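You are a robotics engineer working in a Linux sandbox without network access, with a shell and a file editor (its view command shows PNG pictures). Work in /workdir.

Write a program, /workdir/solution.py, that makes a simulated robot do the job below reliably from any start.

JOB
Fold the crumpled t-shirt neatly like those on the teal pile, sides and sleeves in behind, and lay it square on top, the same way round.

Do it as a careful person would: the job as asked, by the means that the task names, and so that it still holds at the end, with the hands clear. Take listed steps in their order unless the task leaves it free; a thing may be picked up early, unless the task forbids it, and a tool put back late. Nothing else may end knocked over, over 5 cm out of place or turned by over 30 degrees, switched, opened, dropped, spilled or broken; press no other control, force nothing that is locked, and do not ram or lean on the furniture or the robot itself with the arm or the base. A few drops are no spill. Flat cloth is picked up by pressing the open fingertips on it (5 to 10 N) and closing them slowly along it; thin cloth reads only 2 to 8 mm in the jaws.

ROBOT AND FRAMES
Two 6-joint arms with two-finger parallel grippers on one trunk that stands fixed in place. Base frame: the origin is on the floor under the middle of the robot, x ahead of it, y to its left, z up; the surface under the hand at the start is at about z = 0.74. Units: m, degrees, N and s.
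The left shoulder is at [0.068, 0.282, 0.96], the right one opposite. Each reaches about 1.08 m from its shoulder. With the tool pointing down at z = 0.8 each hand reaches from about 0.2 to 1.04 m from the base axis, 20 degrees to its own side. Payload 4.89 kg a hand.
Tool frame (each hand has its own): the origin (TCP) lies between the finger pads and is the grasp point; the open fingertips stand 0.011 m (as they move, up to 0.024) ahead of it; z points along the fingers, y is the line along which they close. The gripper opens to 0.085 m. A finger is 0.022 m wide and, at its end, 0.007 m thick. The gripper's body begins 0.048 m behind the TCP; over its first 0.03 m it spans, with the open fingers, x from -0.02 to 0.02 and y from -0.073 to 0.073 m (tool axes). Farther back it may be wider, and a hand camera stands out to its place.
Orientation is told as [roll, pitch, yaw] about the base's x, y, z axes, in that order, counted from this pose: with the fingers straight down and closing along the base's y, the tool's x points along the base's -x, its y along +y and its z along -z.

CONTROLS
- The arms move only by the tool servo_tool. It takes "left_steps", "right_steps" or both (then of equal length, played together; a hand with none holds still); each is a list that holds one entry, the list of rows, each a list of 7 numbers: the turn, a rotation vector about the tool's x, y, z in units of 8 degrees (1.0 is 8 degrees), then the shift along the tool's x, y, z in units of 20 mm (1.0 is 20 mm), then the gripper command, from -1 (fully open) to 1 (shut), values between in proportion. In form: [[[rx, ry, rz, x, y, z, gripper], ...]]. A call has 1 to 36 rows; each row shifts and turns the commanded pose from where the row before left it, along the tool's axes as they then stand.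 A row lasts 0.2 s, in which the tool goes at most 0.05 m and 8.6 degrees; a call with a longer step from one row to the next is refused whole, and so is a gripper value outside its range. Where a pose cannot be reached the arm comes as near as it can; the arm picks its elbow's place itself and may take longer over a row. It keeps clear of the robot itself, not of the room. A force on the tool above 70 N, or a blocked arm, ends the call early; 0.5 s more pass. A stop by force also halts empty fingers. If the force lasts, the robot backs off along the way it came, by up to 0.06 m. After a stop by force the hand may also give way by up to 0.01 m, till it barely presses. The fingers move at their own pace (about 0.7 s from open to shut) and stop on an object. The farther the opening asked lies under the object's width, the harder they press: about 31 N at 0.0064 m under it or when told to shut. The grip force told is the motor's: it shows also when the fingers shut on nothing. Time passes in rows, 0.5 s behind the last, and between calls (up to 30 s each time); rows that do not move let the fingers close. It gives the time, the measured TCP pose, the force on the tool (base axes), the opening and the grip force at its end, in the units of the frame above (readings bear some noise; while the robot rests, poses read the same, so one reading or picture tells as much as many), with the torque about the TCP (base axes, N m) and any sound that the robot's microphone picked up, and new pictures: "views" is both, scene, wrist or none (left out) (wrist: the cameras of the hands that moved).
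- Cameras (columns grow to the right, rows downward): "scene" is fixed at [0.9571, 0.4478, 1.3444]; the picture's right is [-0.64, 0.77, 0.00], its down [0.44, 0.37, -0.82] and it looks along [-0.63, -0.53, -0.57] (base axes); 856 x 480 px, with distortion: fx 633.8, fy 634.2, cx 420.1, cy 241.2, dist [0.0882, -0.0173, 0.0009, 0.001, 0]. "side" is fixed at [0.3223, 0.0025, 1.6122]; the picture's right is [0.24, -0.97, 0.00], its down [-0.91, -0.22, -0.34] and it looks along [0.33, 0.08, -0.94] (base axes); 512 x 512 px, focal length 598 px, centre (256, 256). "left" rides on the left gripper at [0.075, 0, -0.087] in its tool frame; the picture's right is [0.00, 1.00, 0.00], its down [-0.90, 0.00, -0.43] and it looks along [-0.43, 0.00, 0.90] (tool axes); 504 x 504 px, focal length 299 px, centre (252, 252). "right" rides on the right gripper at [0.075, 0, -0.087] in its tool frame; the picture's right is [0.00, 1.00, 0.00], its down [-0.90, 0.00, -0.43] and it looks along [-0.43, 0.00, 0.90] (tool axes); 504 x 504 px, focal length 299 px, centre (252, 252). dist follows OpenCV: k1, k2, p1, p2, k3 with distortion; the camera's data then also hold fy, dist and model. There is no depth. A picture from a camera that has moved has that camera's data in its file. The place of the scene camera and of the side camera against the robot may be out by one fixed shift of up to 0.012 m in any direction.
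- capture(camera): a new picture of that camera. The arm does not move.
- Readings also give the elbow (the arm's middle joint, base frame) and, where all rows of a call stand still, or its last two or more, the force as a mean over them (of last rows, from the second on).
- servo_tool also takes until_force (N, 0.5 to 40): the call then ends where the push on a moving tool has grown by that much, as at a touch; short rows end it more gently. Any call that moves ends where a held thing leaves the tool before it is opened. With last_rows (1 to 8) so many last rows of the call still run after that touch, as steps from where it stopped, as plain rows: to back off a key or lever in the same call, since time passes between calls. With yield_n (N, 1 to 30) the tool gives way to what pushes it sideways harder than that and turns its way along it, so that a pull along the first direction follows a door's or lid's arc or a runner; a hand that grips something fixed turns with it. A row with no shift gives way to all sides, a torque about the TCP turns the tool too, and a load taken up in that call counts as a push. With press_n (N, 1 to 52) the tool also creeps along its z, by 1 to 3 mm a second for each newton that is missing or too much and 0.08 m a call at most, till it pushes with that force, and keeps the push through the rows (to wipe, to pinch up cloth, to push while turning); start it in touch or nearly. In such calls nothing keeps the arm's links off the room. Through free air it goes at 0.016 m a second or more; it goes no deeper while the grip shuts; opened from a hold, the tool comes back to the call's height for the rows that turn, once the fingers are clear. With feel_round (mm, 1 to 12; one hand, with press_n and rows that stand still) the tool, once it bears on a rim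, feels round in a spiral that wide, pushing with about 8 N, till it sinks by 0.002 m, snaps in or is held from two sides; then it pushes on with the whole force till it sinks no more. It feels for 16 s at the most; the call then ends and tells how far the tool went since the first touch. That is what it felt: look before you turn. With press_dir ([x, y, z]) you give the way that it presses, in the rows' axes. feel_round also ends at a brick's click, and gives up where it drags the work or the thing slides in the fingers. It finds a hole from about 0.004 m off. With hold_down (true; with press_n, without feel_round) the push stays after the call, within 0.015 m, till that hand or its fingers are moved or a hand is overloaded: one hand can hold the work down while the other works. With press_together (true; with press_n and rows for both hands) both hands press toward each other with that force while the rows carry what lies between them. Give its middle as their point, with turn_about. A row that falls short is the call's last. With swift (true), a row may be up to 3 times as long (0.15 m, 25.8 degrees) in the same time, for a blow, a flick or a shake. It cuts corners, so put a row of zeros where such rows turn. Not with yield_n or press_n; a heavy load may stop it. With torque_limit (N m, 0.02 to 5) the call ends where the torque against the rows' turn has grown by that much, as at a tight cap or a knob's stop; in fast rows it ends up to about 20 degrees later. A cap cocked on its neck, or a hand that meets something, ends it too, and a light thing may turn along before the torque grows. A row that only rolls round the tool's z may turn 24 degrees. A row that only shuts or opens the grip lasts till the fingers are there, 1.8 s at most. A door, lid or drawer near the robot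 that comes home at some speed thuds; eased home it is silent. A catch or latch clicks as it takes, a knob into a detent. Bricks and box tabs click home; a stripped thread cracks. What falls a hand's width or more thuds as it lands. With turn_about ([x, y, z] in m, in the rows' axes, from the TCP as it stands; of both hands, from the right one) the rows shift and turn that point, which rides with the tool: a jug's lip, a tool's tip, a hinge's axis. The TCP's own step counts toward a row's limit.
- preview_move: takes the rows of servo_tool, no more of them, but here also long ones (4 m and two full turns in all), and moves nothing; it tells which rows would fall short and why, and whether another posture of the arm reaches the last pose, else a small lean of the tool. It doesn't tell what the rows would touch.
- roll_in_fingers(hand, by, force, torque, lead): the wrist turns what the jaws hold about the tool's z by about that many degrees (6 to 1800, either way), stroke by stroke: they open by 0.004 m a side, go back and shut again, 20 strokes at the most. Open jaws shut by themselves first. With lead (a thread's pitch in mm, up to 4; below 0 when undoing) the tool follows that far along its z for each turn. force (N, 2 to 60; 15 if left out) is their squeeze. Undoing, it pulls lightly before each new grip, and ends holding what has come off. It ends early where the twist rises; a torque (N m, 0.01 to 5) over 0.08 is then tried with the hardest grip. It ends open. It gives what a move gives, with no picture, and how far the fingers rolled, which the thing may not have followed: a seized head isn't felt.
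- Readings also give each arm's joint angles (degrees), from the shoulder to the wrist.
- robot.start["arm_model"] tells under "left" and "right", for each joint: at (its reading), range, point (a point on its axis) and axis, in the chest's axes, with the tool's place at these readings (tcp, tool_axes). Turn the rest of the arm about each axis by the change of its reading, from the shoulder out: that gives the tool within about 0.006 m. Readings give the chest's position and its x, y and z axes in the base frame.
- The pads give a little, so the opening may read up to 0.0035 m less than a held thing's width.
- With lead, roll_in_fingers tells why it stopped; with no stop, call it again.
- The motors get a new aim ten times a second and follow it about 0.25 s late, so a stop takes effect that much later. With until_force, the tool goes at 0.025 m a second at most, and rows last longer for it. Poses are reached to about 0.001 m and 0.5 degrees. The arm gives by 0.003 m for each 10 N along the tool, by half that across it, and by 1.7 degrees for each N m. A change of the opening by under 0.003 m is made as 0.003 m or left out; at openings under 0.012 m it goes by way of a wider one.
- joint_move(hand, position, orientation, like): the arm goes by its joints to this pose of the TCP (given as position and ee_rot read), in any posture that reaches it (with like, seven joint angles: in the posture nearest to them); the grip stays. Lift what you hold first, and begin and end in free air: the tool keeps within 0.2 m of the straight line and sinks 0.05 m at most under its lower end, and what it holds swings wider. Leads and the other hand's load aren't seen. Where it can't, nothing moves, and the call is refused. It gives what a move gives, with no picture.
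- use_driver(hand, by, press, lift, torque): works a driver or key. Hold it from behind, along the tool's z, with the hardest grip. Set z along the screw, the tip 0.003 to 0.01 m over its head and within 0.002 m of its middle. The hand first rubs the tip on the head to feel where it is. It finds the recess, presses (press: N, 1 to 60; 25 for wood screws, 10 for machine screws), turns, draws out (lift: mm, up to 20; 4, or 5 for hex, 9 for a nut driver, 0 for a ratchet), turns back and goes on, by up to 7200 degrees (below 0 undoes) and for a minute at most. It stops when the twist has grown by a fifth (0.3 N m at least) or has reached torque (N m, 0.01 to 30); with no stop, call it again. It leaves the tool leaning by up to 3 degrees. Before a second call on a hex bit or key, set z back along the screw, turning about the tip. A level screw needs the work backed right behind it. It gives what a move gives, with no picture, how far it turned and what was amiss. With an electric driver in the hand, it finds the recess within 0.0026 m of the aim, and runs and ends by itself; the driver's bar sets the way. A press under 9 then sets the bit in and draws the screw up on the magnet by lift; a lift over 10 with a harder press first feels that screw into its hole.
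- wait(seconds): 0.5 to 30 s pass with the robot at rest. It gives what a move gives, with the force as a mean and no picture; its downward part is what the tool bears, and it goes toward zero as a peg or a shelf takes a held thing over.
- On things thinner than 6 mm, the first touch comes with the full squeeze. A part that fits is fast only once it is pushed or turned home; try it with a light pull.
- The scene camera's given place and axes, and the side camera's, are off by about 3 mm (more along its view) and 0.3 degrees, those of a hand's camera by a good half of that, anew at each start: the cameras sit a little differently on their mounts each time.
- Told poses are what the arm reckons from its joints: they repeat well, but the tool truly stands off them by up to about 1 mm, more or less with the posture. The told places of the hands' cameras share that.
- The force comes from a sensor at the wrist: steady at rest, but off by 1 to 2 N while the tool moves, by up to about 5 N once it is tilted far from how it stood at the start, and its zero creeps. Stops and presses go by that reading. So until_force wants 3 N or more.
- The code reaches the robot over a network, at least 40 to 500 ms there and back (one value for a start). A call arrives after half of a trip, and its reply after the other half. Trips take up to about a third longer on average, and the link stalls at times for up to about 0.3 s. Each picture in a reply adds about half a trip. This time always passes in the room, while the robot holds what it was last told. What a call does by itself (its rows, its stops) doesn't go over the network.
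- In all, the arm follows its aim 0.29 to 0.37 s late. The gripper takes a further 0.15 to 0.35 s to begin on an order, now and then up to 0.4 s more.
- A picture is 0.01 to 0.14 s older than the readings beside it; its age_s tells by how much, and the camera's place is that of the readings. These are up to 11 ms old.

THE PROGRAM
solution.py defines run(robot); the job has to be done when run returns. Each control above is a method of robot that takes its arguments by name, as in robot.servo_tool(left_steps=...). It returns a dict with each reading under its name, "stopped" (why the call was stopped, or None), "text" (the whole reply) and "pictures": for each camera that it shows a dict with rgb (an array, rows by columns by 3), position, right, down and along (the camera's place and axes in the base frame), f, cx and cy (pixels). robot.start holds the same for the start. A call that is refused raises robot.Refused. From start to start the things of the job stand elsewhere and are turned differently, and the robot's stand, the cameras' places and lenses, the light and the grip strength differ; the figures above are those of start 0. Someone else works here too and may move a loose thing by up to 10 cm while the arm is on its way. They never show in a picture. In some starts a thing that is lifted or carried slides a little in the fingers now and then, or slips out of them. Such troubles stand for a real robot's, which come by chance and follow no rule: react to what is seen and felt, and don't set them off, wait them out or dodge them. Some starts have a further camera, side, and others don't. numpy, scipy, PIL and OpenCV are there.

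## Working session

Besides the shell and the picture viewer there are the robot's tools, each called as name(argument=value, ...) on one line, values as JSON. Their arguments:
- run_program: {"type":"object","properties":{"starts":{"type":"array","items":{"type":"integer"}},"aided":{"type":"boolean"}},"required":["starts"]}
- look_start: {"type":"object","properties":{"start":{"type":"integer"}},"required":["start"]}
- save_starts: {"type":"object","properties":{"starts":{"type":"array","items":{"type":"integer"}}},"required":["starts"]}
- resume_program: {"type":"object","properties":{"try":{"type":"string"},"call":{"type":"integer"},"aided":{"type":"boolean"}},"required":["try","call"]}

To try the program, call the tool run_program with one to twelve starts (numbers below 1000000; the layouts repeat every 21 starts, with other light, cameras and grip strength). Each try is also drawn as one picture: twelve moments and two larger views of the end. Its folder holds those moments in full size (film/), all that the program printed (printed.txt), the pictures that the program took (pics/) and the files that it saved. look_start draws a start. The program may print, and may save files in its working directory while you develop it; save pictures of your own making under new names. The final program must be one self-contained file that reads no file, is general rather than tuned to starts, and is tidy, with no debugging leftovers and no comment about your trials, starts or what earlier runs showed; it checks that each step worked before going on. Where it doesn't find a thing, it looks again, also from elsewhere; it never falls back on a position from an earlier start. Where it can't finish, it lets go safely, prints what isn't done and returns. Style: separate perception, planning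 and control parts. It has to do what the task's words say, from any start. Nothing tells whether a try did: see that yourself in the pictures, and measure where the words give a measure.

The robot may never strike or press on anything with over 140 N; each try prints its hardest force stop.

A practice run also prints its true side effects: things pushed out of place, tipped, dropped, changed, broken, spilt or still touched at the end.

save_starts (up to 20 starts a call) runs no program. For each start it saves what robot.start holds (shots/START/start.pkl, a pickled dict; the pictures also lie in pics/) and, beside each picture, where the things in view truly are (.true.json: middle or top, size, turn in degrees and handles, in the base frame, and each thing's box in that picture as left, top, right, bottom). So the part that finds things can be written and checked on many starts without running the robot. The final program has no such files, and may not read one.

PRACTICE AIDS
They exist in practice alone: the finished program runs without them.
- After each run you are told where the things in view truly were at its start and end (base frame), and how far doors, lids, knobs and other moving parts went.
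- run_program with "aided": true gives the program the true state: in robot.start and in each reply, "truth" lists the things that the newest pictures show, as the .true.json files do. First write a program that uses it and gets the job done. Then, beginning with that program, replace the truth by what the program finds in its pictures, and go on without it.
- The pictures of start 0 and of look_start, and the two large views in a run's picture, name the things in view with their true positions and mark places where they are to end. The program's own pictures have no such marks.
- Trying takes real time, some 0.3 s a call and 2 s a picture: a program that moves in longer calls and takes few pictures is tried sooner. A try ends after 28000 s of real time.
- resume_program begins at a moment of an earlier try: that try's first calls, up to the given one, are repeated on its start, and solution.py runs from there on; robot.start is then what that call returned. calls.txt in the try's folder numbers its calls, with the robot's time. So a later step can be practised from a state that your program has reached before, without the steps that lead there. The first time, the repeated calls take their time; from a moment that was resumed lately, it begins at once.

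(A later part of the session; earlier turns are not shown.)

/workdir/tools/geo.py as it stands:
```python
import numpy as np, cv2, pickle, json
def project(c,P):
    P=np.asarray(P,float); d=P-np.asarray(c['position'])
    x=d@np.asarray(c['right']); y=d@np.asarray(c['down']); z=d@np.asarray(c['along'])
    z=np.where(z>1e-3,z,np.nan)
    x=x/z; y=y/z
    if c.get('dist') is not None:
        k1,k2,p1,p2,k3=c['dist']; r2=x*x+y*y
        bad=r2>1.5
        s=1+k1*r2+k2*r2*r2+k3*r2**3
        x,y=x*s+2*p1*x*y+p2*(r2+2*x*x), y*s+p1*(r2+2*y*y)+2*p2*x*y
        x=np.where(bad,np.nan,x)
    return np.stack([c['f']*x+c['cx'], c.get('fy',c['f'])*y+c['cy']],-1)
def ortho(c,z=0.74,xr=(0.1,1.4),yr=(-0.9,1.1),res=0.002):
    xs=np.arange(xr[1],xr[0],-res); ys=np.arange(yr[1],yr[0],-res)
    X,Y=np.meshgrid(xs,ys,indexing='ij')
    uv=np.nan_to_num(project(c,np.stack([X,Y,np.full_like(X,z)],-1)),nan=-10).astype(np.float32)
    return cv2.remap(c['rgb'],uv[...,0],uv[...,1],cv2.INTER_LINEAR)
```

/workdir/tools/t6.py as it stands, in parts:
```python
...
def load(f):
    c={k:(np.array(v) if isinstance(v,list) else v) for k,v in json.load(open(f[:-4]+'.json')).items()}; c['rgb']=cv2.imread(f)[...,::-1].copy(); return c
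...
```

View /workdir/runs/014_start0/film.png

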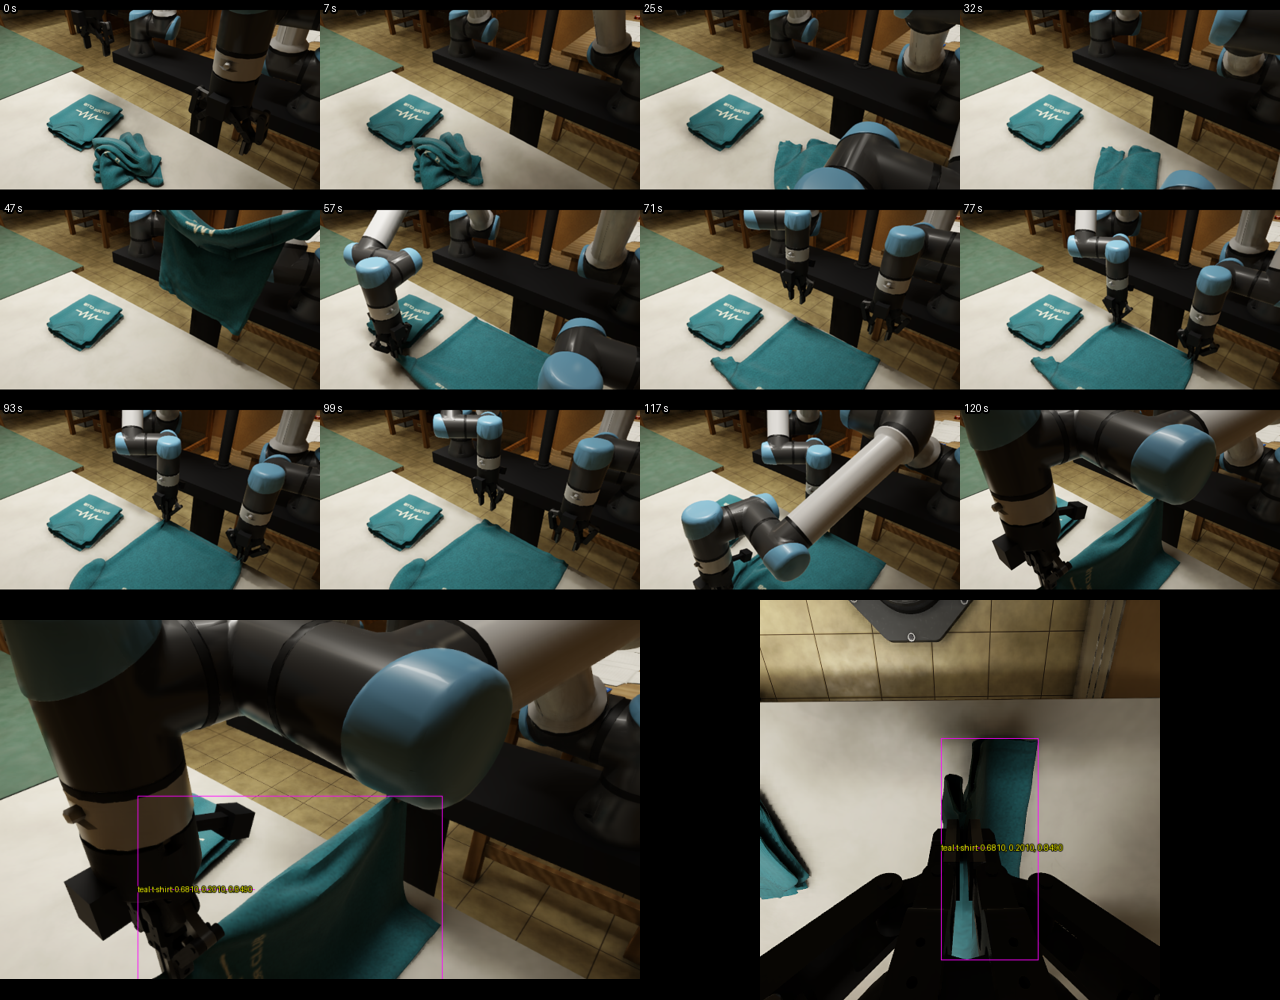

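```bash
cd /workdir; cat tools/orth.py; cat tools/mont.py; R=runs/014_start0/pics; python3 tools/mont.py view/a.jpg 4 400 $R/002_left.png $R/004_left.png $R/011_right.png $R/014_right.png $R/024_right.png $R/027_left.png $R/041_left.png $R/042_left.png; R=runs/014_start2/pics; python3 tools/mont.py view/b.jpg 4 400 $R/012_right.png $R/014_right.png $R/021_left.png $R/032_right.png $R/033_right.png $R/040_left.png $R/051_right.png $R/052_right.png $R/062_right.png $R/063_right.png $R/073_right.png $R/074_right.png
```

```text
import sys; sys.path.insert(0,'tools')
from geo import *
# orth.py out x0 x1 y0 y1 res cols pics...
out=sys.argv[1]; x0,x1,y0,y1,res=map(float,sys.argv[2:7]); cols=int(sys.argv[7]); ims=[]
for f in sys.argv[8:]:
    c=json.load(open(f[:-4]+'.json')); c['rgb']=cv2.imread(f)
    o=ortho(c,0.743,(x0,x1),(y0,y1),res)
    for x in np.arange(np.ceil(x0*10)/10,x1,0.1):
        r=int((x1-x)/res); cv2.line(o,(0,r),(12,r),(0,0,255),1); cv2.putText(o,f'{x:.1f}',(14,r+4),0,0.4,(0,0,255),1)
        for y in np.arange(np.ceil(y0*10)/10,y1,0.1): cv2.circle(o,(int((y1-y)/res),r),1,(0,0,255),-1)
    for y in np.arange(np.ceil(y0*10)/10,y1,0.1):
        r=int((y1-y)/res); cv2.putText(o,f'{y:.1f}',(r-10,12),0,0.4,(0,0,255),1)
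    cv2.putText(o,f.split('/')[-1][:-4],(40,30),0,0.5,(255,0,0),1)
    ims.append(o)
while len(ims)%cols: ims.append(ims[0]*0)
cv2.imwrite(out,np.vstack([np.hstack(ims[i:i+cols]) for i in range(0,len(ims),cols)]),[cv2.IMWRITE_JPEG_QUALITY,90])
import sys,cv2,numpy as np
out=sys.argv[1]; cols=int(sys.argv[2]); h=int(sys.argv[3]); ims=[]
for f in sys.argv[4:]:
    im=cv2.imread(f); im=cv2.resize(im,(int(im.shape[1]*h/im.shape[0]),h),interpolation=cv2.INTER_AREA if h<im.shape[0] else cv2.INTER_CUBIC)
    cv2.putText(im,f.split('/')[-1][:-4],(3,14),0,0.5,(0,0,255),1); ims.append(im)
rows=[np.hstack(ims[i:i+cols]) for i in range(0,len(ims),cols)]
W=max(r.shape[1] for r in rows)
cv2.imwrite(out,np.vstack([np.pad(r,((0,0),(0,W-r.shape[1]),(0,0))) for r in rows]),[cv2.IMWRITE_JPEG_QUALITY,90])
```

View /workdir/view/a.jpg

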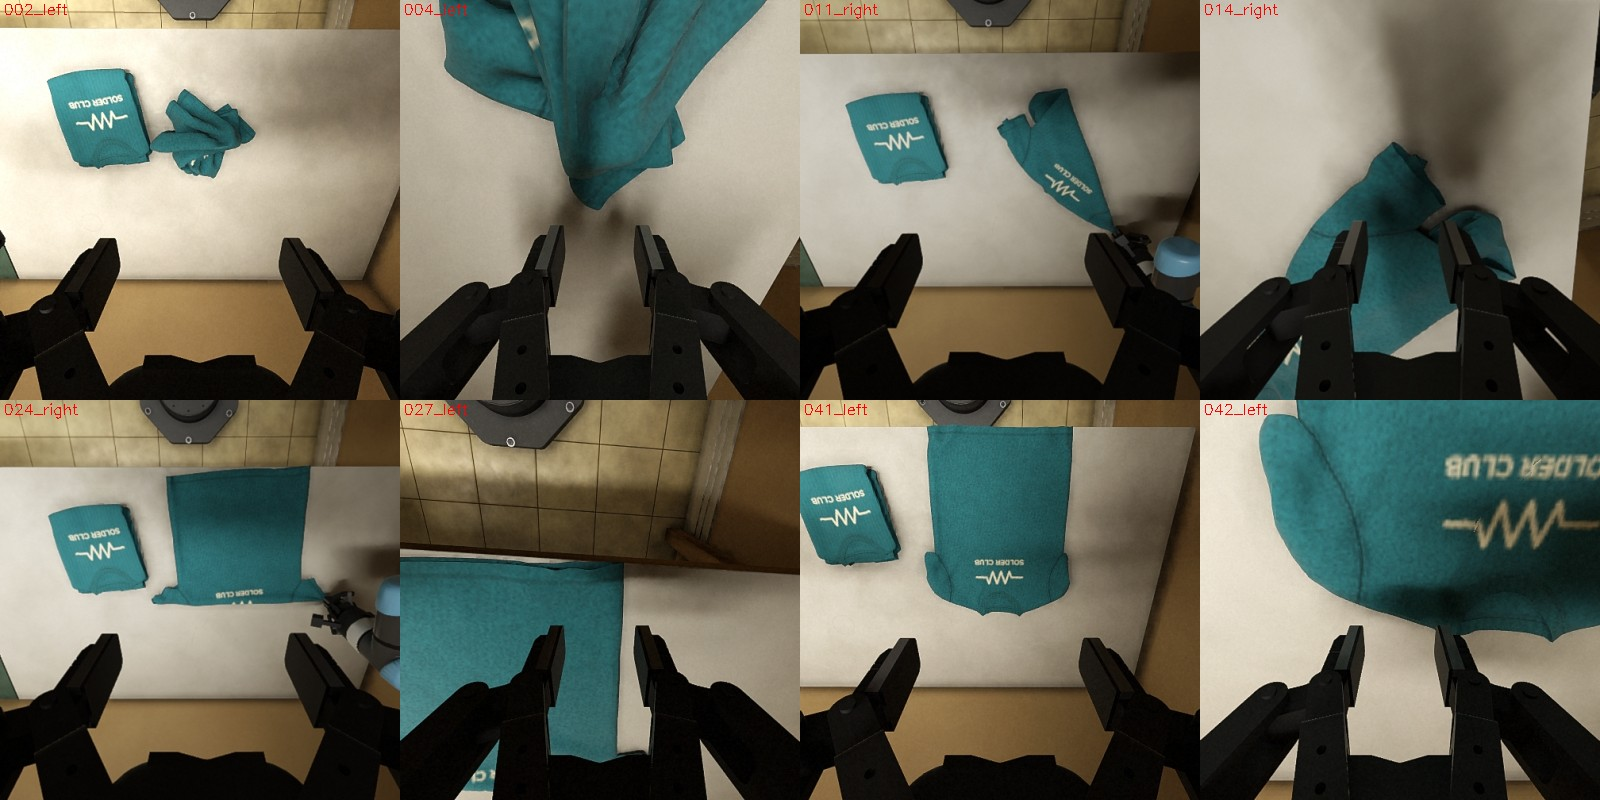

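View /workdir/view/b.jpg

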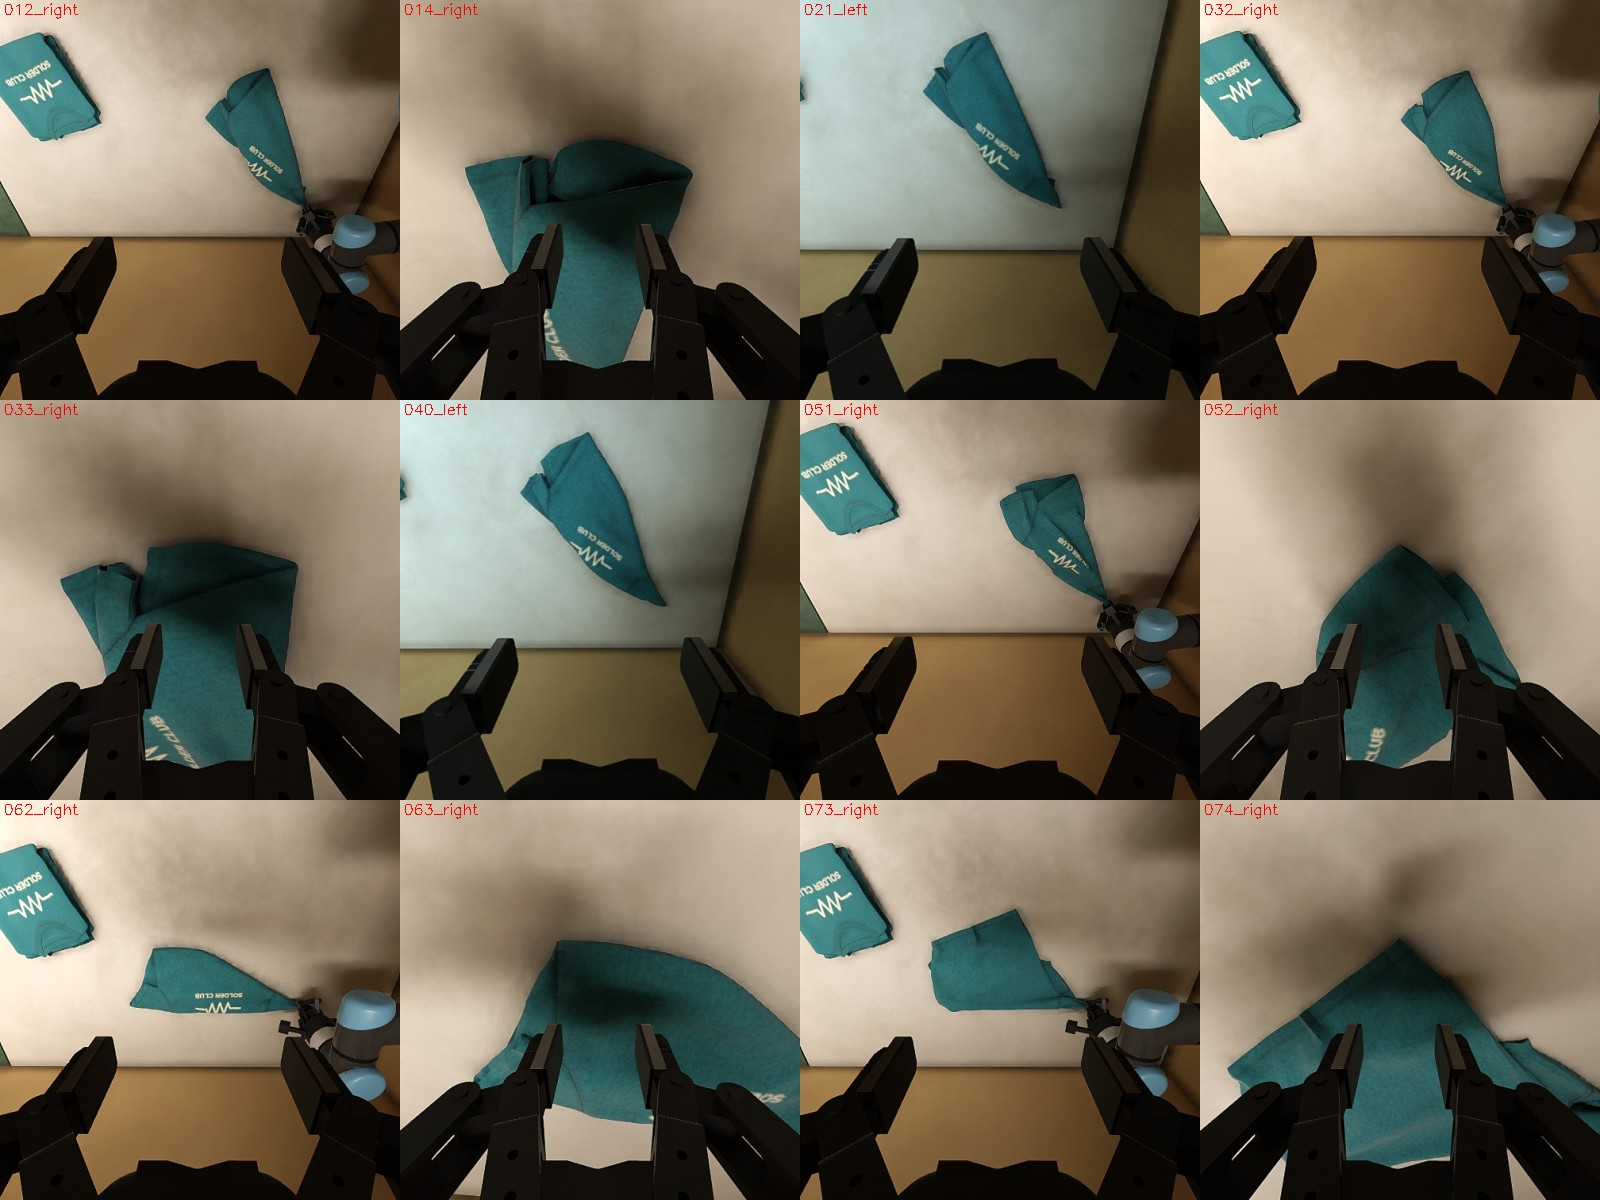

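```bash
cd /workdir; for s in 6 7; do echo == $s; cut -c1-200 runs/014_start$s/printed.txt | grep -E "SHIRT|FAILED|stretch|press|ROOM"; ls runs/014_start$s/pics | grep png | tr '\n' ' '; echo; done;  for s in 8 11; do echo == $s; cut -c1-200 runs/014_start$s/printed.txt | grep -E "SHIRT|FAILED|stretch|press|ROOM"; ls runs/014_start$s/pics | grep png | tr '\n' ' '; echo; done
```

```text
== 6
ROOM 0.4840000000000003 1.248000000000001 0.9520000000000015 ([0.8, 0.08], 17.5)
SHIRT area 0.033 whole True mark None hem None corners [[0.666, 0.388], [0.698, 0.528]] pile ([0.8, 0.082], 17.5)
[5] shake_out/trail/grasp_corner/grasp/pinch/press t=16.4 real=48 l [0.751, 0.559, 0.767] [0, 0, 96] F6 g3.6 | r [0.708, 0.05, 1.174] [0, -7, 0] F1 g85.2 
FAILED the right hand fell short
SHIRT area 0.066 whole True mark None hem None corners [[0.566, 0.326], [0.574, 0.416]] pile ([0.8, 0.082], 17.5)
[17] shake_out/trail/grasp_corner/grasp/pinch/press t=50.0 real=290 l [0.917, 0.651, 0.768] [0, 0, 57] F6 g4.0 | r [0.708, 0.05, 1.175] [0, -7, 0] F1 g85.2 
[23] shake_out/grasp_corner/grasp/pinch/press t=70.4 real=520 l [0.919, 0.655, 0.794] [0, 0, 50] F1 g4.0 | r [0.684, 0.244, 0.766] [0, -8, 69] F6 g6.4 
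[25] shake_out/hang_between_corners/stretch t=79.5 real=631 l [0.494, 0.696, 1.244] [0, 0, 90] F3 g4.0 | r [0.493, 0.177, 1.241] [-8, -12, 91] F3 g6.0 stopped in row 19 (right hand): the force on the 
FAILED the right hand fell short
SHIRT area 0.129 whole True mark None hem ([0.522, 0.439], 4.7) corners [[0.536, 0.27], [0.508, 0.608]] pile ([0.804, 0.078], 13.5)
[38] shake_out/trail/grasp_corner/grasp/pinch/press t=118.4 real=880 l [0.84, 0.723, 0.766] [0, 0, 71] F6 g4.4 | r [0.709, 0.05, 1.174] [0, -7, 0] F1 g85.2 
[45] shake_out/grasp_corner/grasp/pinch/press t=140.9 real=1066 l [0.978, 0.571, 0.794] [-5, -9, 40] F2 g4.4 | r [0.6, 0.241, 0.767] [0, 0, 31] F5 g4.0 
[47] shake_out/hang_between_corners/stretch t=152.3 real=1163 l [0.496, 0.692, 1.246] [0, 0, 90] F3 g4.4 | r [0.491, 0.132, 1.241] [-8, -12, 91] F3 g3.2 stopped in row 27 (right hand): the force on th
[54] shake_out/grasp_corner/grasp/pinch/press t=176.6 real=1362 l [0.834, 0.717, 0.795] [0, 0, 90] F1 g4.4 | r [0.58, 0.336, 0.767] [0, -8, 32] F6 g4.0 
[56] shake_out/hang_between_corners/stretch t=185.9 real=1432 l [0.493, 0.635, 1.243] [0, 0, 90] F4 g4.4 | r [0.492, 0.114, 1.24] [-6, -8, 90] F3 g4.0 stopped in row 20 (right hand): the force on the 
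SHIRT area 0.12 whole False mark None hem ([0.541, 0.431], -5.9) corners [[0.524, 0.266], [0.556, 0.594]] pile ([0.83, 0.035], -7.0)
[64] spread/grasp/pinch/press t=212.5 real=1591 l [0.569, 0.574, 0.766] [0, 0, -6] F7 g3.6 | r [0.539, 0.286, 0.767] [1, 0, -6] F8 g4.0 
[66] spread/stretch t=219.6 real=1641 l [0.735, 0.546, 1.261] [0, 0, 0] F3 g3.6 | r [0.721, 0.241, 1.25] [40, -32, -12] F5 g4.0 stopped in row 10 (right hand): the force on the tool changed by as much
[68] spread/unpinch/press t=230.0 real=1708 l [0.507, 0.561, 0.765] [0, 0, 0] F2 g43.6 | r [0.509, 0.278, 0.764] [0, 0, 0] F2 g44.0 
SHIRT area 0.133 whole True mark ([0.77, 0.424], -3.0) hem None corners [[0.492, 0.274], [0.492, 0.57]] pile ([0.83, 0.035], -7.0)
FAILED StepFailed('the shirt has moved')
000_left.png 000_right.png 000_scene.png 000_side.png 001_left.png 001_right.png 002_left.png 002_right.png 004_left.png 011_right.png 012_right.png 019_left.png 019_right.png 020_left.png 028_right.png 029_right.png 039_right.png 041_right.png 042_right.png 049_left.png 049_right.png 050_left.png 057_right.png 058_right.png 059_right.png 069_right.png 070_right.png 072_right.png 081_right.png 083_right.png 085_left.png 085_right.png 095_left.png 095_right.png 096_left.png 096_right.png 
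== 7
ROOM 0.4320000000000003 1.192000000000001 0.5800000000000012 ([0.722, -0.366], 17.0)
SHIRT area 0.033 whole True mark None hem None corners [[0.652, -0.164], [0.574, -0.024]] pile ([0.722, -0.366], 17.5)
[5] shake_out/trail/grasp_corner/grasp/pinch/press t=19.9 real=77 l [0.733, 0.072, 0.767] [0, 0, 60] F5 g3.2 | r [0.775, -0.366, 1.174] [0, 8, 0] F1 g85.2 
FAILED the shirt has moved
SHIRT area 0.065 whole True mark None hem None corners [[0.52, 0.112], [0.522, 0.178]] pile ([0.722, -0.366], 17.0)
[18] shake_out/trail/grasp_corner/grasp/pinch/press t=56.8 real=351 l [0.917, 0.378, 0.767] [0, -8, 57] F5 g4.0 | r [0.774, -0.363, 1.176] [0, 8, 0] F1 g85.2 
FAILED the shirt has moved
SHIRT area 0.071 whole True mark None hem None corners [[0.512, 0.12], [0.49, 0.186]] pile ([0.722, -0.366], 17.5)
[31] shake_out/trail/grasp_corner/grasp/pinch/press t=99.7 real=690 l [0.922, 0.367, 0.766] [0, 0, 48] F5 g4.4 | r [0.775, -0.362, 1.174] [0, 8, 0] F0 g85.2 
[38] shake_out/grasp_corner/grasp/pinch/press t=127.9 real=964 l [0.929, 0.375, 0.794] [0, 0, 40] F0 g4.4 | r [0.542, 0.111, 0.766] [0, -1, 53] F5 g2.4 
[40] shake_out/hang_between_corners/stretch t=139.0 real=1045 l [0.441, 0.298, 1.244] [0, 0, 90] F3 g4.4 | r [0.443, -0.245, 1.243] [0, 0, 90] F2 g2.4 stopped in row 26 (right hand): the force on the 
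[46] shake_out/grasp_corner/grasp/pinch/press t=159.8 real=1224 l [0.782, 0.325, 0.795] [0, 0, 90] F0 g4.4 | r [0.553, -0.044, 0.766] [0, 0, 38] F6 g4.4 
[48] shake_out/hang_between_corners/stretch t=168.6 real=1303 l [0.443, 0.297, 1.244] [0, 0, 90] F2 g4.4 | r [0.442, -0.204, 1.243] [0, 0, 90] F2 g4.0 stopped in row 18 (right hand): the force on the 
SHIRT area 0.114 whole True mark None hem ([0.5, 0.121], -7.8) corners [[0.478, -0.04], [0.52, 0.28]] pile ([0.72, -0.364], 17.0)
FAILED StepFailed('the shirt has moved')
000_left.png 000_right.png 000_scene.png 000_side.png 001_left.png 001_right.png 002_left.png 002_right.png 004_left.png 012_right.png 013_right.png 015_right.png 021_left.png 021_right.png 023_left.png 030_right.png 032_right.png 033_right.png 040_left.png 040_right.png 041_left.png 049_right.png 050_right.png 052_right.png 062_right.png 063_right.png 072_right.png 075_left.png 075_right.png 
== 8
ROOM 0.5800000000000004 1.3420000000000012 0.7800000000000014 ([0.864, -0.069], -7.5)
SHIRT area 0.034 whole True mark None hem None corners [[0.774, 0.158], [0.794, 0.362]] pile ([0.864, -0.069], -7.5)
[5] shake_out/trail/grasp_corner/grasp/pinch/press t=20.1 real=89 l [0.808, 0.344, 0.767] [-1, 0, 107] F6 g4.4 | r [0.772, -0.07, 1.175] [0, -7, 0] F0 g85.1 
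[12] shake_out/grasp_corner/grasp/pinch/press t=44.0 real=374 l [1.066, 0.468, 0.792] [-19, -24, 44] F2 g3.9 | r [0.752, 0.135, 0.768] [0, 0, 71] F6 g4.8 
[14] shake_out/hang_between_corners/stretch t=53.7 real=534 l [0.59, 0.544, 1.244] [0, 0, 90] F3 g3.9 | r [0.59, 0.036, 1.242] [-7, -7, 90] F2 g4.8 stopped in row 17 (right hand): the force on the too
SHIRT area 0.128 whole True mark None hem ([0.611, 0.291], 5.7) corners [[0.628, 0.122], [0.594, 0.46]] pile ([0.864, -0.069], -8.0)
[21] spread/grasp/pinch/press t=79.8 real=741 l [0.609, 0.441, 0.766] [0, 0, 6] F8 g3.7 | r [0.639, 0.144, 0.767] [0, 0, 6] F6 g4.4 
[23] spread/stretch t=87.0 real=818 l [0.824, 0.456, 1.26] [1, -15, 0] F3 g3.7 | r [0.815, 0.145, 1.251] [36, -37, -12] F4 g4.4 stopped in row 10 (right hand): the force on the tool changed by as much
[25] spread/unpinch/press t=97.6 real=908 l [0.604, 0.477, 0.764] [0, 0, 0] F3 g44.9 | r [0.604, 0.188, 0.765] [0, 0, 0] F1 g43.9 
SHIRT area 0.128 whole True mark ([0.87, 0.318], -2.5) hem None corners [[0.594, 0.174], [0.59, 0.484]] pile ([0.864, -0.069], -7.5)
FAILED StepFailed('the shirt has moved')
000_left.png 000_right.png 000_scene.png 000_side.png 001_left.png 001_right.png 002_left.png 002_right.png 004_left.png 012_right.png 013_right.png 015_right.png 025_right.png 028_left.png 028_right.png 040_left.png 040_right.png 042_left.png 042_right.png 
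== 11
ROOM 0.3740000000000002 0.9420000000000007 0.6260000000000012 ([0.514, -0.324], 15.0)
SHIRT area 0.032 whole True mark None hem None corners [[0.302, 0.01], [0.378, 0.206]] pile ([0.516, -0.322], 15.0)
[5] shake_out/trail/grasp_corner/grasp/pinch/press t=19.9 real=82 l [0.386, 0.183, 0.767] [0, 0, 101] F6 g4.1 | r [0.588, -0.324, 1.175] [0, 10, 0] F1 g85.3 
[11] shake_out/grasp_corner/grasp/pinch/press t=40.5 real=293 l [0.808, 0.424, 0.795] [0, 0, 50] F0 g4.1 | r [0.567, 0.028, 0.766] [0, 0, 85] F7 g5.6 
[13] shake_out/hang_between_corners/stretch t=49.7 real=406 l [0.386, 0.313, 1.246] [0, 0, 90] F3 g4.1 | r [0.382, -0.197, 1.242] [0, 0, 90] F2 g5.6 stopped in row 19 (right hand): the force on the to
SHIRT area 0.128 whole True mark None hem ([0.4, 0.074], 4.2) corners [[0.412, -0.088], [0.388, 0.236]] pile ([0.516, -0.322], 15.5)
[20] spread/grasp/pinch/press t=83.2 real=689 l [0.402, 0.217, 0.766] [0, 0, 4] F6 g4.3 | r [0.423, -0.066, 0.767] [0, 0, 4] F5 g4.1 
[22] spread/stretch t=90.0 real=745 l [0.621, 0.221, 1.262] [0, 0, 0] F2 g4.1 | r [0.628, -0.067, 1.26] [0, 0, 0] F2 g4.1 
[25] spread/unpinch/press t=101.8 real=846 l [0.397, 0.24, 0.765] [0, 0, 0] F1 g44.0 | r [0.397, -0.039, 0.765] [0, 0, 0] F1 g43.5 
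SHIRT area 0.16 whole True mark ([0.744, 0.086], -1.0) hem None corners [[0.384, -0.052], [0.39, 0.258]] pile ([0.516, -0.322], 15.0)
[30] tuck_right/grasp/pinch/press t=115.4 real=903 l [0.793, -0.016, 0.766] [0, 0, -1] F6 g3.6 | r [0.404, 0.002, 0.767] [0, 0, -1] F5 g3.6 
FAILED StepFailed('the left hand fell short')
000_left.png 000_right.png 000_scene.png 000_side.png 001_left.png 001_right.png 002_left.png 002_right.png 004_left.png 012_right.png 013_right.png 023_right.png 026_left.png 026_right.png 039_left.png 039_right.png 041_left.png 041_right.png 
```

View /workdir/runs/014_start6/film.png

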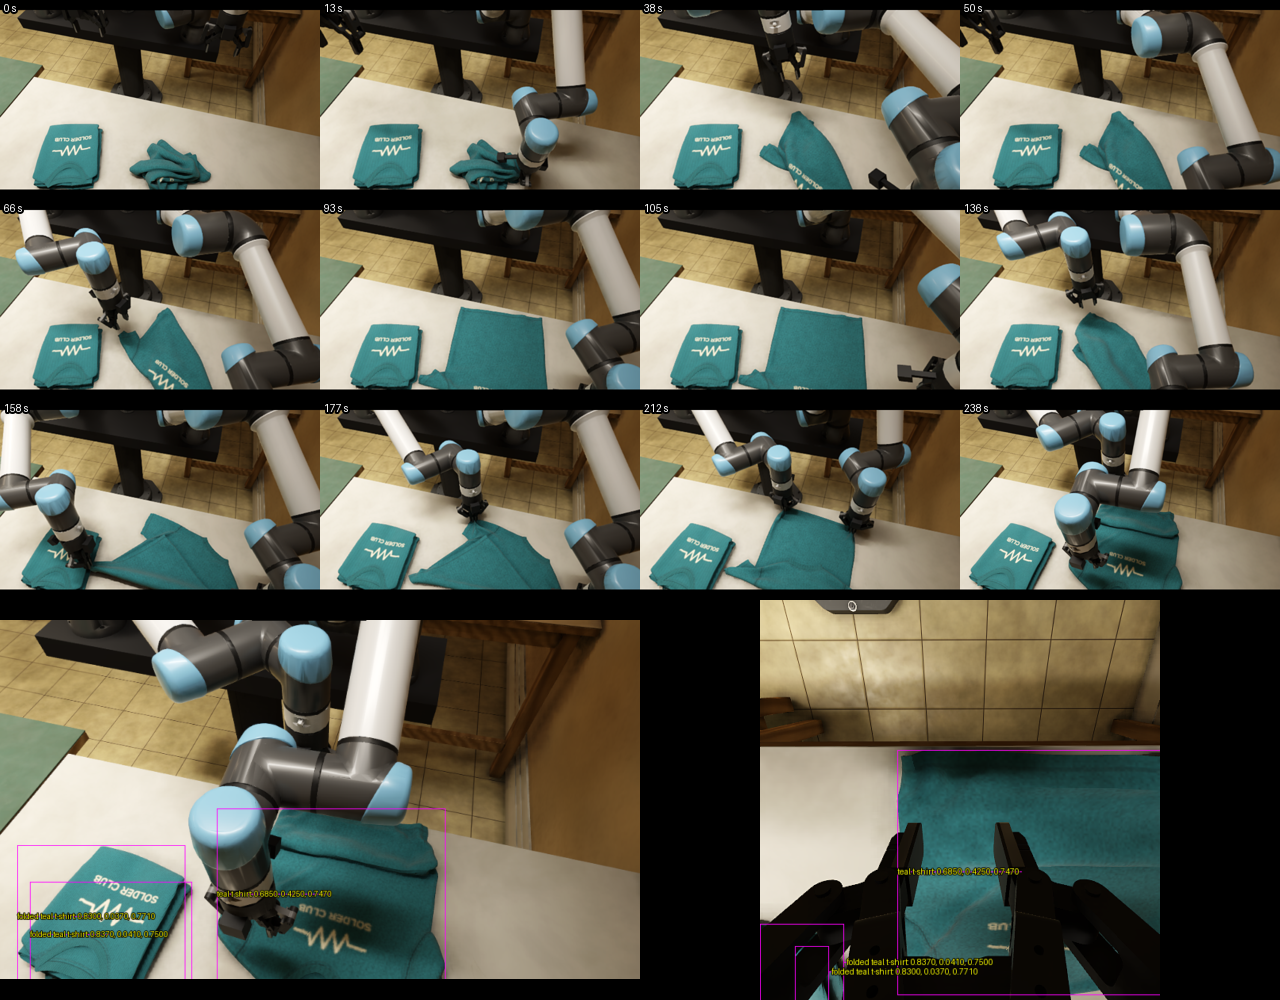

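```bash
cd /workdir; grep -E "reach|short" runs/014_start6/printed.txt | cut -c1-420; A=runs/014_start6/pics; B=runs/014_start7/pics; C=runs/014_start8/pics; D=runs/014_start11/pics; python3 tools/mont.py view/a.jpg 5 330 $A/011_right.png $A/028_right.png $A/049_left.png $A/057_right.png $A/069_right.png $A/081_right.png $A/095_left.png $B/012_right.png $B/030_right.png $B/049_right.png $B/062_right.png $B/072_right.png $C/012_right.png $C/025_right.png $C/040_left.png $D/012_right.png $D/023_right.png $D/039_left.png $D/041_left.png $D/041_right.png
```

```text
[9] shake_out/grasp_corner/grasp t=31.6 real=207 l [0.918, 0.656, 0.795] [0, 0, 50] F1 g3.6 | r [0.574, 0.33, 0.918] [0, -15, 15] F1 g40.0  right hand out of reach, approached as far as the arm can: row 11 (row 11: the arm would meet the other arm; short by 0.015 m and 1.0 degrees)
FAILED the right hand fell short
[30] shake_out/grasp_corner/grasp t=97.9 real=800 l [0.834, 0.722, 0.795] [0, 0, 90] F1 g4.0 | r [0.501, 0.302, 1.118] [3, -22, -10] F1 g40.4  right hand out of reach, approached as far as the arm can: row 10 (row 10: the arm would meet the other arm; short by 0.039 m and 2.0 degrees)
FAILED the right hand fell short
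```

View /workdir/view/a.jpg

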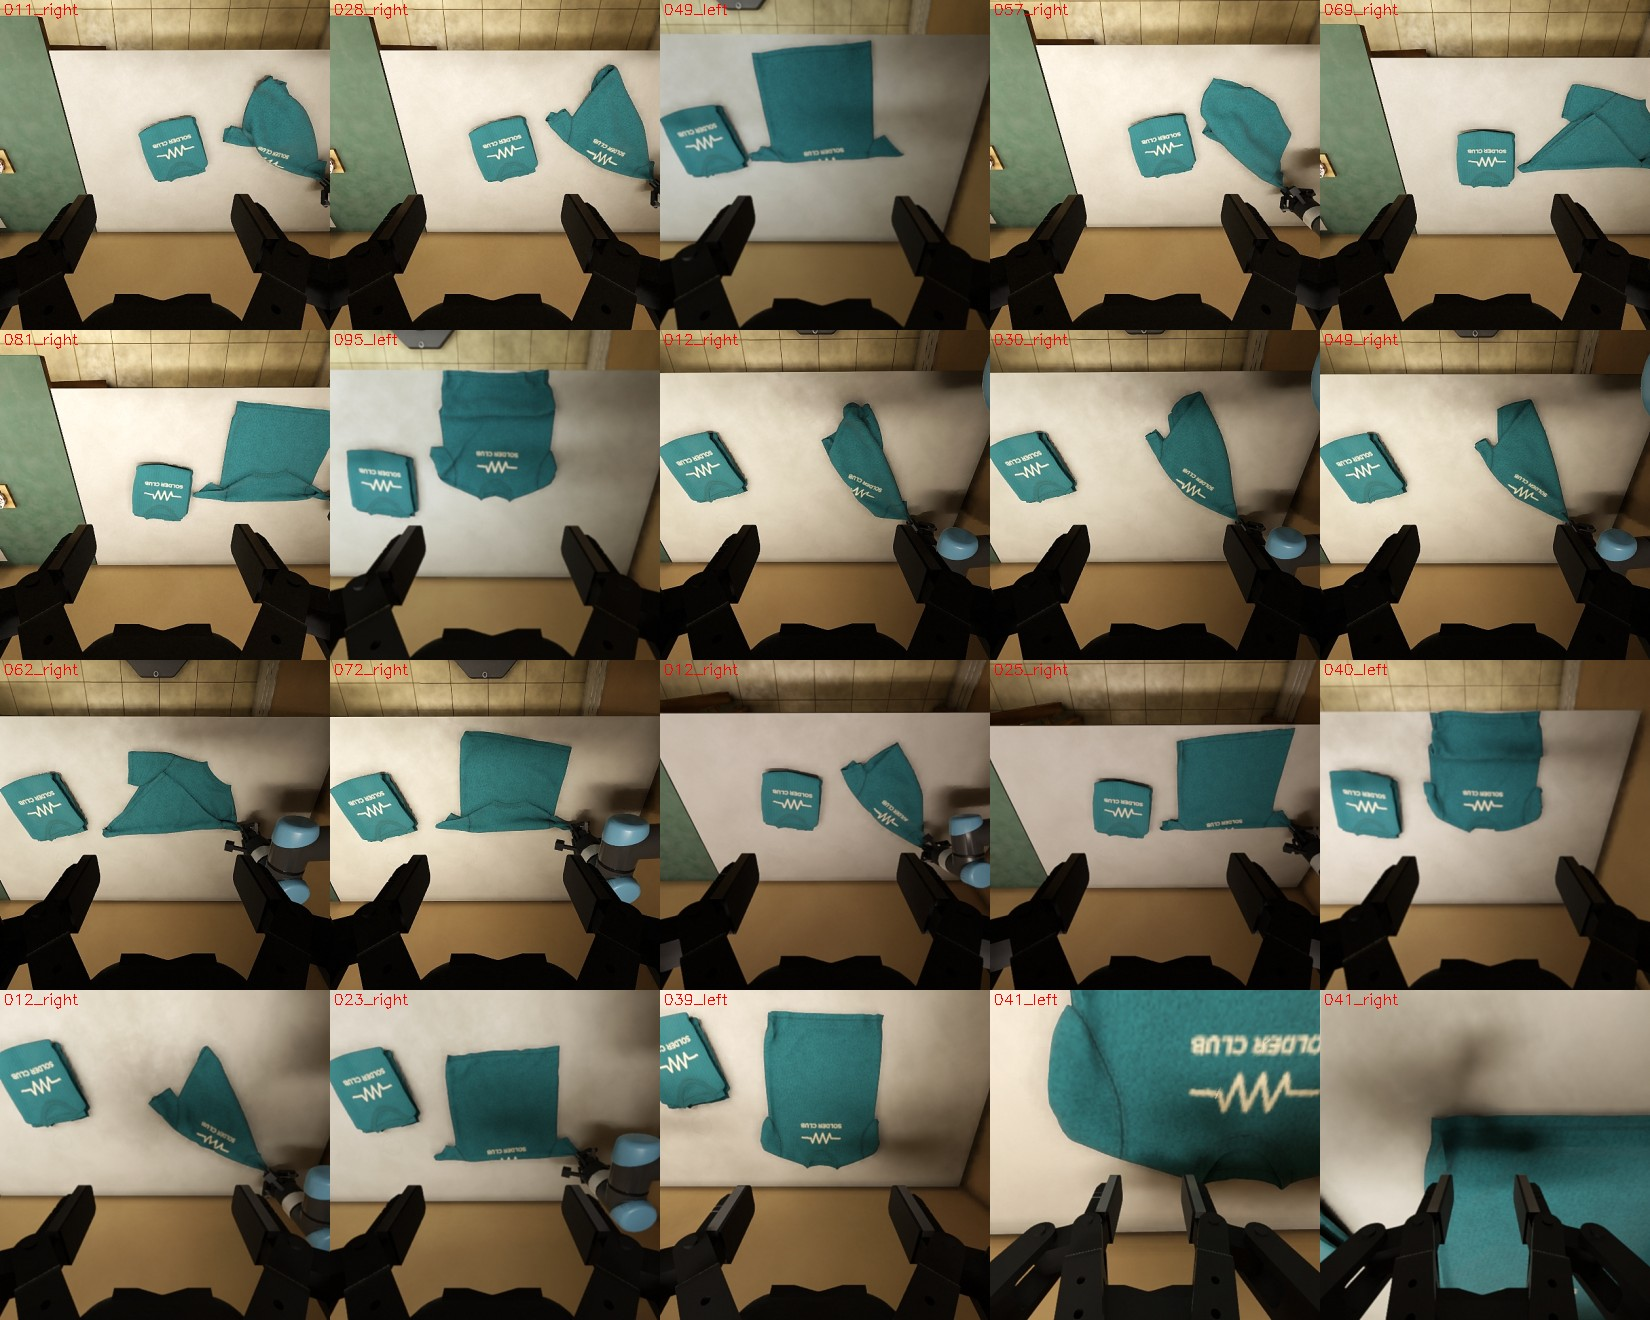

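```bash
cd /workdir; ls tools shots; grep -l preview_move tools/*.py; grep -n "preview_move" -A3 -B6 $(grep -l preview_move tools/*.py | head -1) | head -60; python3 -c "
import pickle,numpy as np,glob
s=pickle.load(open(sorted(glob.glob('shots/*/start.pkl'))[0],'rb'))
np.set_printoptions(precision=4,suppress=True)
for h in ('left','right'):
    m=s['arm_model'][h]
    print(h,{k:(v if k!='joints' else None) for k,v in m.items()})
    for j in m.get('joints',[]): print(j)
"; cat tools/fake.py
```

```text
shots:
0
1
10
11
12
13
14
15
16
17
18
19
2
3
4
5
6
7
8
9

tools:
chain.py
dry.py
e1.py
e10.py
e11.py
e2.py
e3.py
e4.py
e5.py
e6.py
e7.py
e8.py
e9.py
fake.py
geo.py
last.sh
lib0.py
mont.py
orth.py
r1.py
sheet.py
stackv.py
t1.py
t2.py
t3.py
t4.py
t5.py
t6.py
t7.py
t8.py
tools/e11.py
11-            for y in ys:
12-                for lean in (0,25,45):
13-                    p,R=b.pos(h),b.R(h); rows=[]
14-                    Q=tool(yaw,lean,0)
15-                    for q in [np.array([0.55,y,1.0])]+[np.array([0.56-0.01*i,y,0.80]) for i in range(34)]:
16-                        rows.append([*map(float,Rot.from_matrix(R.T@Q).as_rotvec(degrees=True)/8),*map(float,R.T@(q-p)/0.02),-1.0]); p,R=q,Q
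17:                    r=robot.preview_move(**{h+'_steps':[rows]})
18-                    print('PREVIEW',h,y,lean,{k:v for k,v in r.items() if k not in('text','pictures')} if lean==0 and y==ys[0] else '',r['text'][:330].replace('\n',' '))
19-    print(time.time())
left {'at': [-3.44, 9.51, 0.0, 99.51, 109.03, 89.97, -3.42], 'range': [[-170.0, 170.0], [-95.0, 112.0], [0.0, 0.0], [2.0, 164.0], [-66.0, 273.0], [-170.0, 170.0], [-175.0, 175.0]], 'point': [[0.06, 0.42, 0.0], [0.0683, 0.2822, 0.0], [0.0683, 0.2822, 0.0], [0.1305, 0.4172, 0.4192], [0.5004, 0.4394, 0.2914], [0.508, 0.3127, 0.2914], [0.6079, 0.3186, 0.1914]], 'axis': [[0.0, 0.0, -1.0], [-0.06, 0.9982, 0.0], [0.0, 0.0, 0.0], [-0.06, 0.9982, 0.0], [0.06, -0.9982, 0.0], [0.9982, 0.06, 0.0001], [-0.0001, 0.0005, 1.0]], 'slides': [False, False, False, False, False, False, False], 'tcp': [0.6079, 0.3186, 0.0494], 'tool_axes': [[-1.0, -0.0004, -0.0001], [-0.0004, 1.0, -0.0005], [0.0001, -0.0005, -1.0]]}
right {'at': [14.81, 6.67, 0.0, 96.85, 103.53, 90.0, 14.76], 'range': [[-170.0, 170.0], [-95.0, 112.0], [0.0, 0.0], [2.0, 164.0], [-66.0, 273.0], [-170.0, 170.0], [-175.0, 175.0]], 'point': [[0.06, -0.42, 0.0], [0.0247, -0.2866, 0.0], [0.0247, -0.2866, 0.0], [0.1059, -0.4006, 0.4221], [0.4744, -0.3032, 0.3305], [0.4419, -0.1804, 0.3305], [0.5386, -0.1549, 0.2305]], 'axis': [[0.0, 0.0, 1.0], [-0.2556, 0.9668, 0.0], [0.0, 0.0, 0.0], [-0.2556, 0.9668, 0.0], [0.2556, -0.9668, 0.0], [-0.9668, -0.2556, -0.0002], [0.0002, 0.0, -1.0]], 'slides': [False, False, False, False, False, False, False], 'tcp': [0.5387, -0.1549, 0.0885], 'tool_axes': [[-1.0, -0.0008, -0.0002], [-0.0008, 1.0, 0.0], [0.0002, 0.0, -1.0]]}
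"""kinematic stand-in with scripted shirt states: python3 tools/fake.py [layouts]"""
import sys,io,contextlib
exec(open('solution.py').read())
exec([l for l in open('tools/t8.py') if l.startswith('LAY=')][0])
FLAT=[(0,.174),(.275,.174),(.272,.215),(.357,.255),(.407,.147),(.447,.065),(.459,.05),(.447,0)]
def outline(r,l):
    P=FLAT+[(a,-b) for a,b in FLAT[::-1]]
    return np.array([(a,np.clip(b,-r,l)) for a,b in P])
class Fake:
    class Refused(Exception): pass
    def __init__(s,lay):
        x0,px,py,a,w=lay; s.room=Room(x0,x0+.76,w,Frame((px,py),a)); s.t=0; s.worst=[]
        s.p={'left':np.array([.6,.32,1.0]),'right':np.array([.54,-.15,1.05])}; s.R={h:DOWNWARD.copy() for h in HANDS}; s.g={h:.085 for h in HANDS}; s.yaw={h:0 for h in HANDS}
        c=Frame((px+.03,py+.33),0); s.poly=c.to_table([(0,.146),(.1,.04),(.08,-.12),(-.03,-.1),(-.12,0)]); s.mark=None; s.start=s.rep([])
    def pic(s,h):
        R=s.R[h]; c=dict(position=s.p[h]+R@[.075,0,-.087],right=R[:,1],down=R@[-.9026,0,-.4305],along=R@[-.4305,0,.9026],f=299.,cx=252.,cy=252.)
        im=np.full((504,504,3),(150,110,60),np.uint8); r=s.room
        def px(P,z):
            d=np.column_stack([P,np.full(len(P),z)])-c['position']; k=np.maximum(d@c['along'],0.02)
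            return np.int32(np.stack([252+299*(d@c['right'])/k,252+299*(d@c['down'])/k],1)*4)
        def dense(P): P=np.array(P); return np.vstack([np.linspace(a,b,30) for a,b in zip(P,np.roll(P,-1,0))])
        def ink(m,z):
            cv2.polylines(im,[px(m.to_table(ZIGZAG),z)],False,(220,220,210),3,cv2.LINE_AA,2); cv2.fillPoly(im,[px(m.to_table(LETTERING),z)],(200,210,200),cv2.LINE_AA,2)
        cv2.fillPoly(im,[px(dense([(r.near,r.left),(r.far,r.left),(r.far,r.left-1.26),(r.near,r.left-1.26)]),.74)],(200,195,180),8,2)
        cv2.fillPoly(im,[px(dense(s.poly),.745)],(55,120,122),8,2)
        if s.mark: ink(s.mark,.745)
        cv2.fillPoly(im,[px(dense(r.pile.to_table([(.11,.1),(.11,-.1),(-.12,-.1),(-.12,.1)])),.779)],(55,120,122),8,2); ink(r.pile.moved(*PILE_PRINT),.779)
        c['rgb']=im; return c
    def rep(s,cams):
        d={'t':round(s.t,1),'stopped':None,'text':'','pictures':{c:s.pic(c) for c in cams}}
        for h in HANDS: d.update({h+'_position':s.p[h].round(4).tolist(),h+'_ee_rot':Rotation.from_matrix(s.R[h]@DOWNWARD).as_euler('xyz',degrees=True).round(1).tolist(),h+'_force':[0,0,0],h+'_finger_gap':max(s.g[h],.003)})
        return d
    def servo_tool(s,**k):
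        H=[h for h in HANDS if h+'_steps' in k]
        for h in H:
            rows=k[h+'_steps'][0]; assert 1<=len(rows)<=36; m=1
            if 'until_force' in k: rows=rows[:6]
            for r in rows:
                r=np.array(r); assert np.linalg.norm(r[3:6])*.02<=0.05 and np.linalg.norm(r[:3])*8<=8.6 and abs(r[6])<=1,r
                s.p[h]=s.p[h]+s.R[h]@r[3:6]*.02; s.R[h]=s.R[h]@Rotation.from_rotvec(r[:3]*8,degrees=True).as_matrix(); s.g[h]=(1-r[6])*.0425
                q=pose_from_reading(s.p[h],Rotation.from_matrix(s.R[h]@DOWNWARD).as_euler('xyz',degrees=True),s.yaw[h]); s.yaw[h]=q[3]
                v=s.room.slack(h,q)
                if v<m: m,w=v,q
            if m<0.002: print('LOW',h,round(float(m),3),w.round(2))
        s.t+=0.2*len(rows)+.7
        return s.rep(H if k.get('views') else [])
def after(name,fn):
    old=getattr(Folding,name)
    def new(self,*a,**k):
        r=old(self,*a,**k); fn(self); return r
    setattr(Folding,name,new)
def lay(f,r,l,mark=True): W.poly=f.to_table(outline(r,l)); W.mark=f.moved(HEM_TO_PRINT) if mark else None
def cone(j): W.poly=plan_trail(j.room).to_table([(.54,0),(.2,.1),(.05,0),(.2,-.1)])
after('trail',cone)
after('hang_between_corners',lambda j:lay(plan_spread(j.room).moved(0.02),1,1,False))
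after('spread',lambda j:lay(plan_spread(j.room),1,1))
after('tuck_right',lambda j:lay(plan_folding(j.room),.103,1))
after('tuck_left',lambda j:lay(plan_folding(j.room),.103,.103))
verbose='-v' in sys.argv
for k in [int(a) for a in sys.argv[1:] if a!='-v'] or LAY:
    W=Fake(LAY[k]); out=io.StringIO()
    try:
        with contextlib.redirect_stdout(out): run(W)
    finally:
        L=out.getvalue().split('\n'); print('== layout',k,'t',round(W.t))
        for i,l in enumerate(L):
            if verbose: print(l[:190])
            elif l.startswith('LOW'): print(l,'@',next(m for m in L[i:]+['[ ?'] if m[:1]=='[').split()[1])
            elif 'FAILED' in l: print(l)
```

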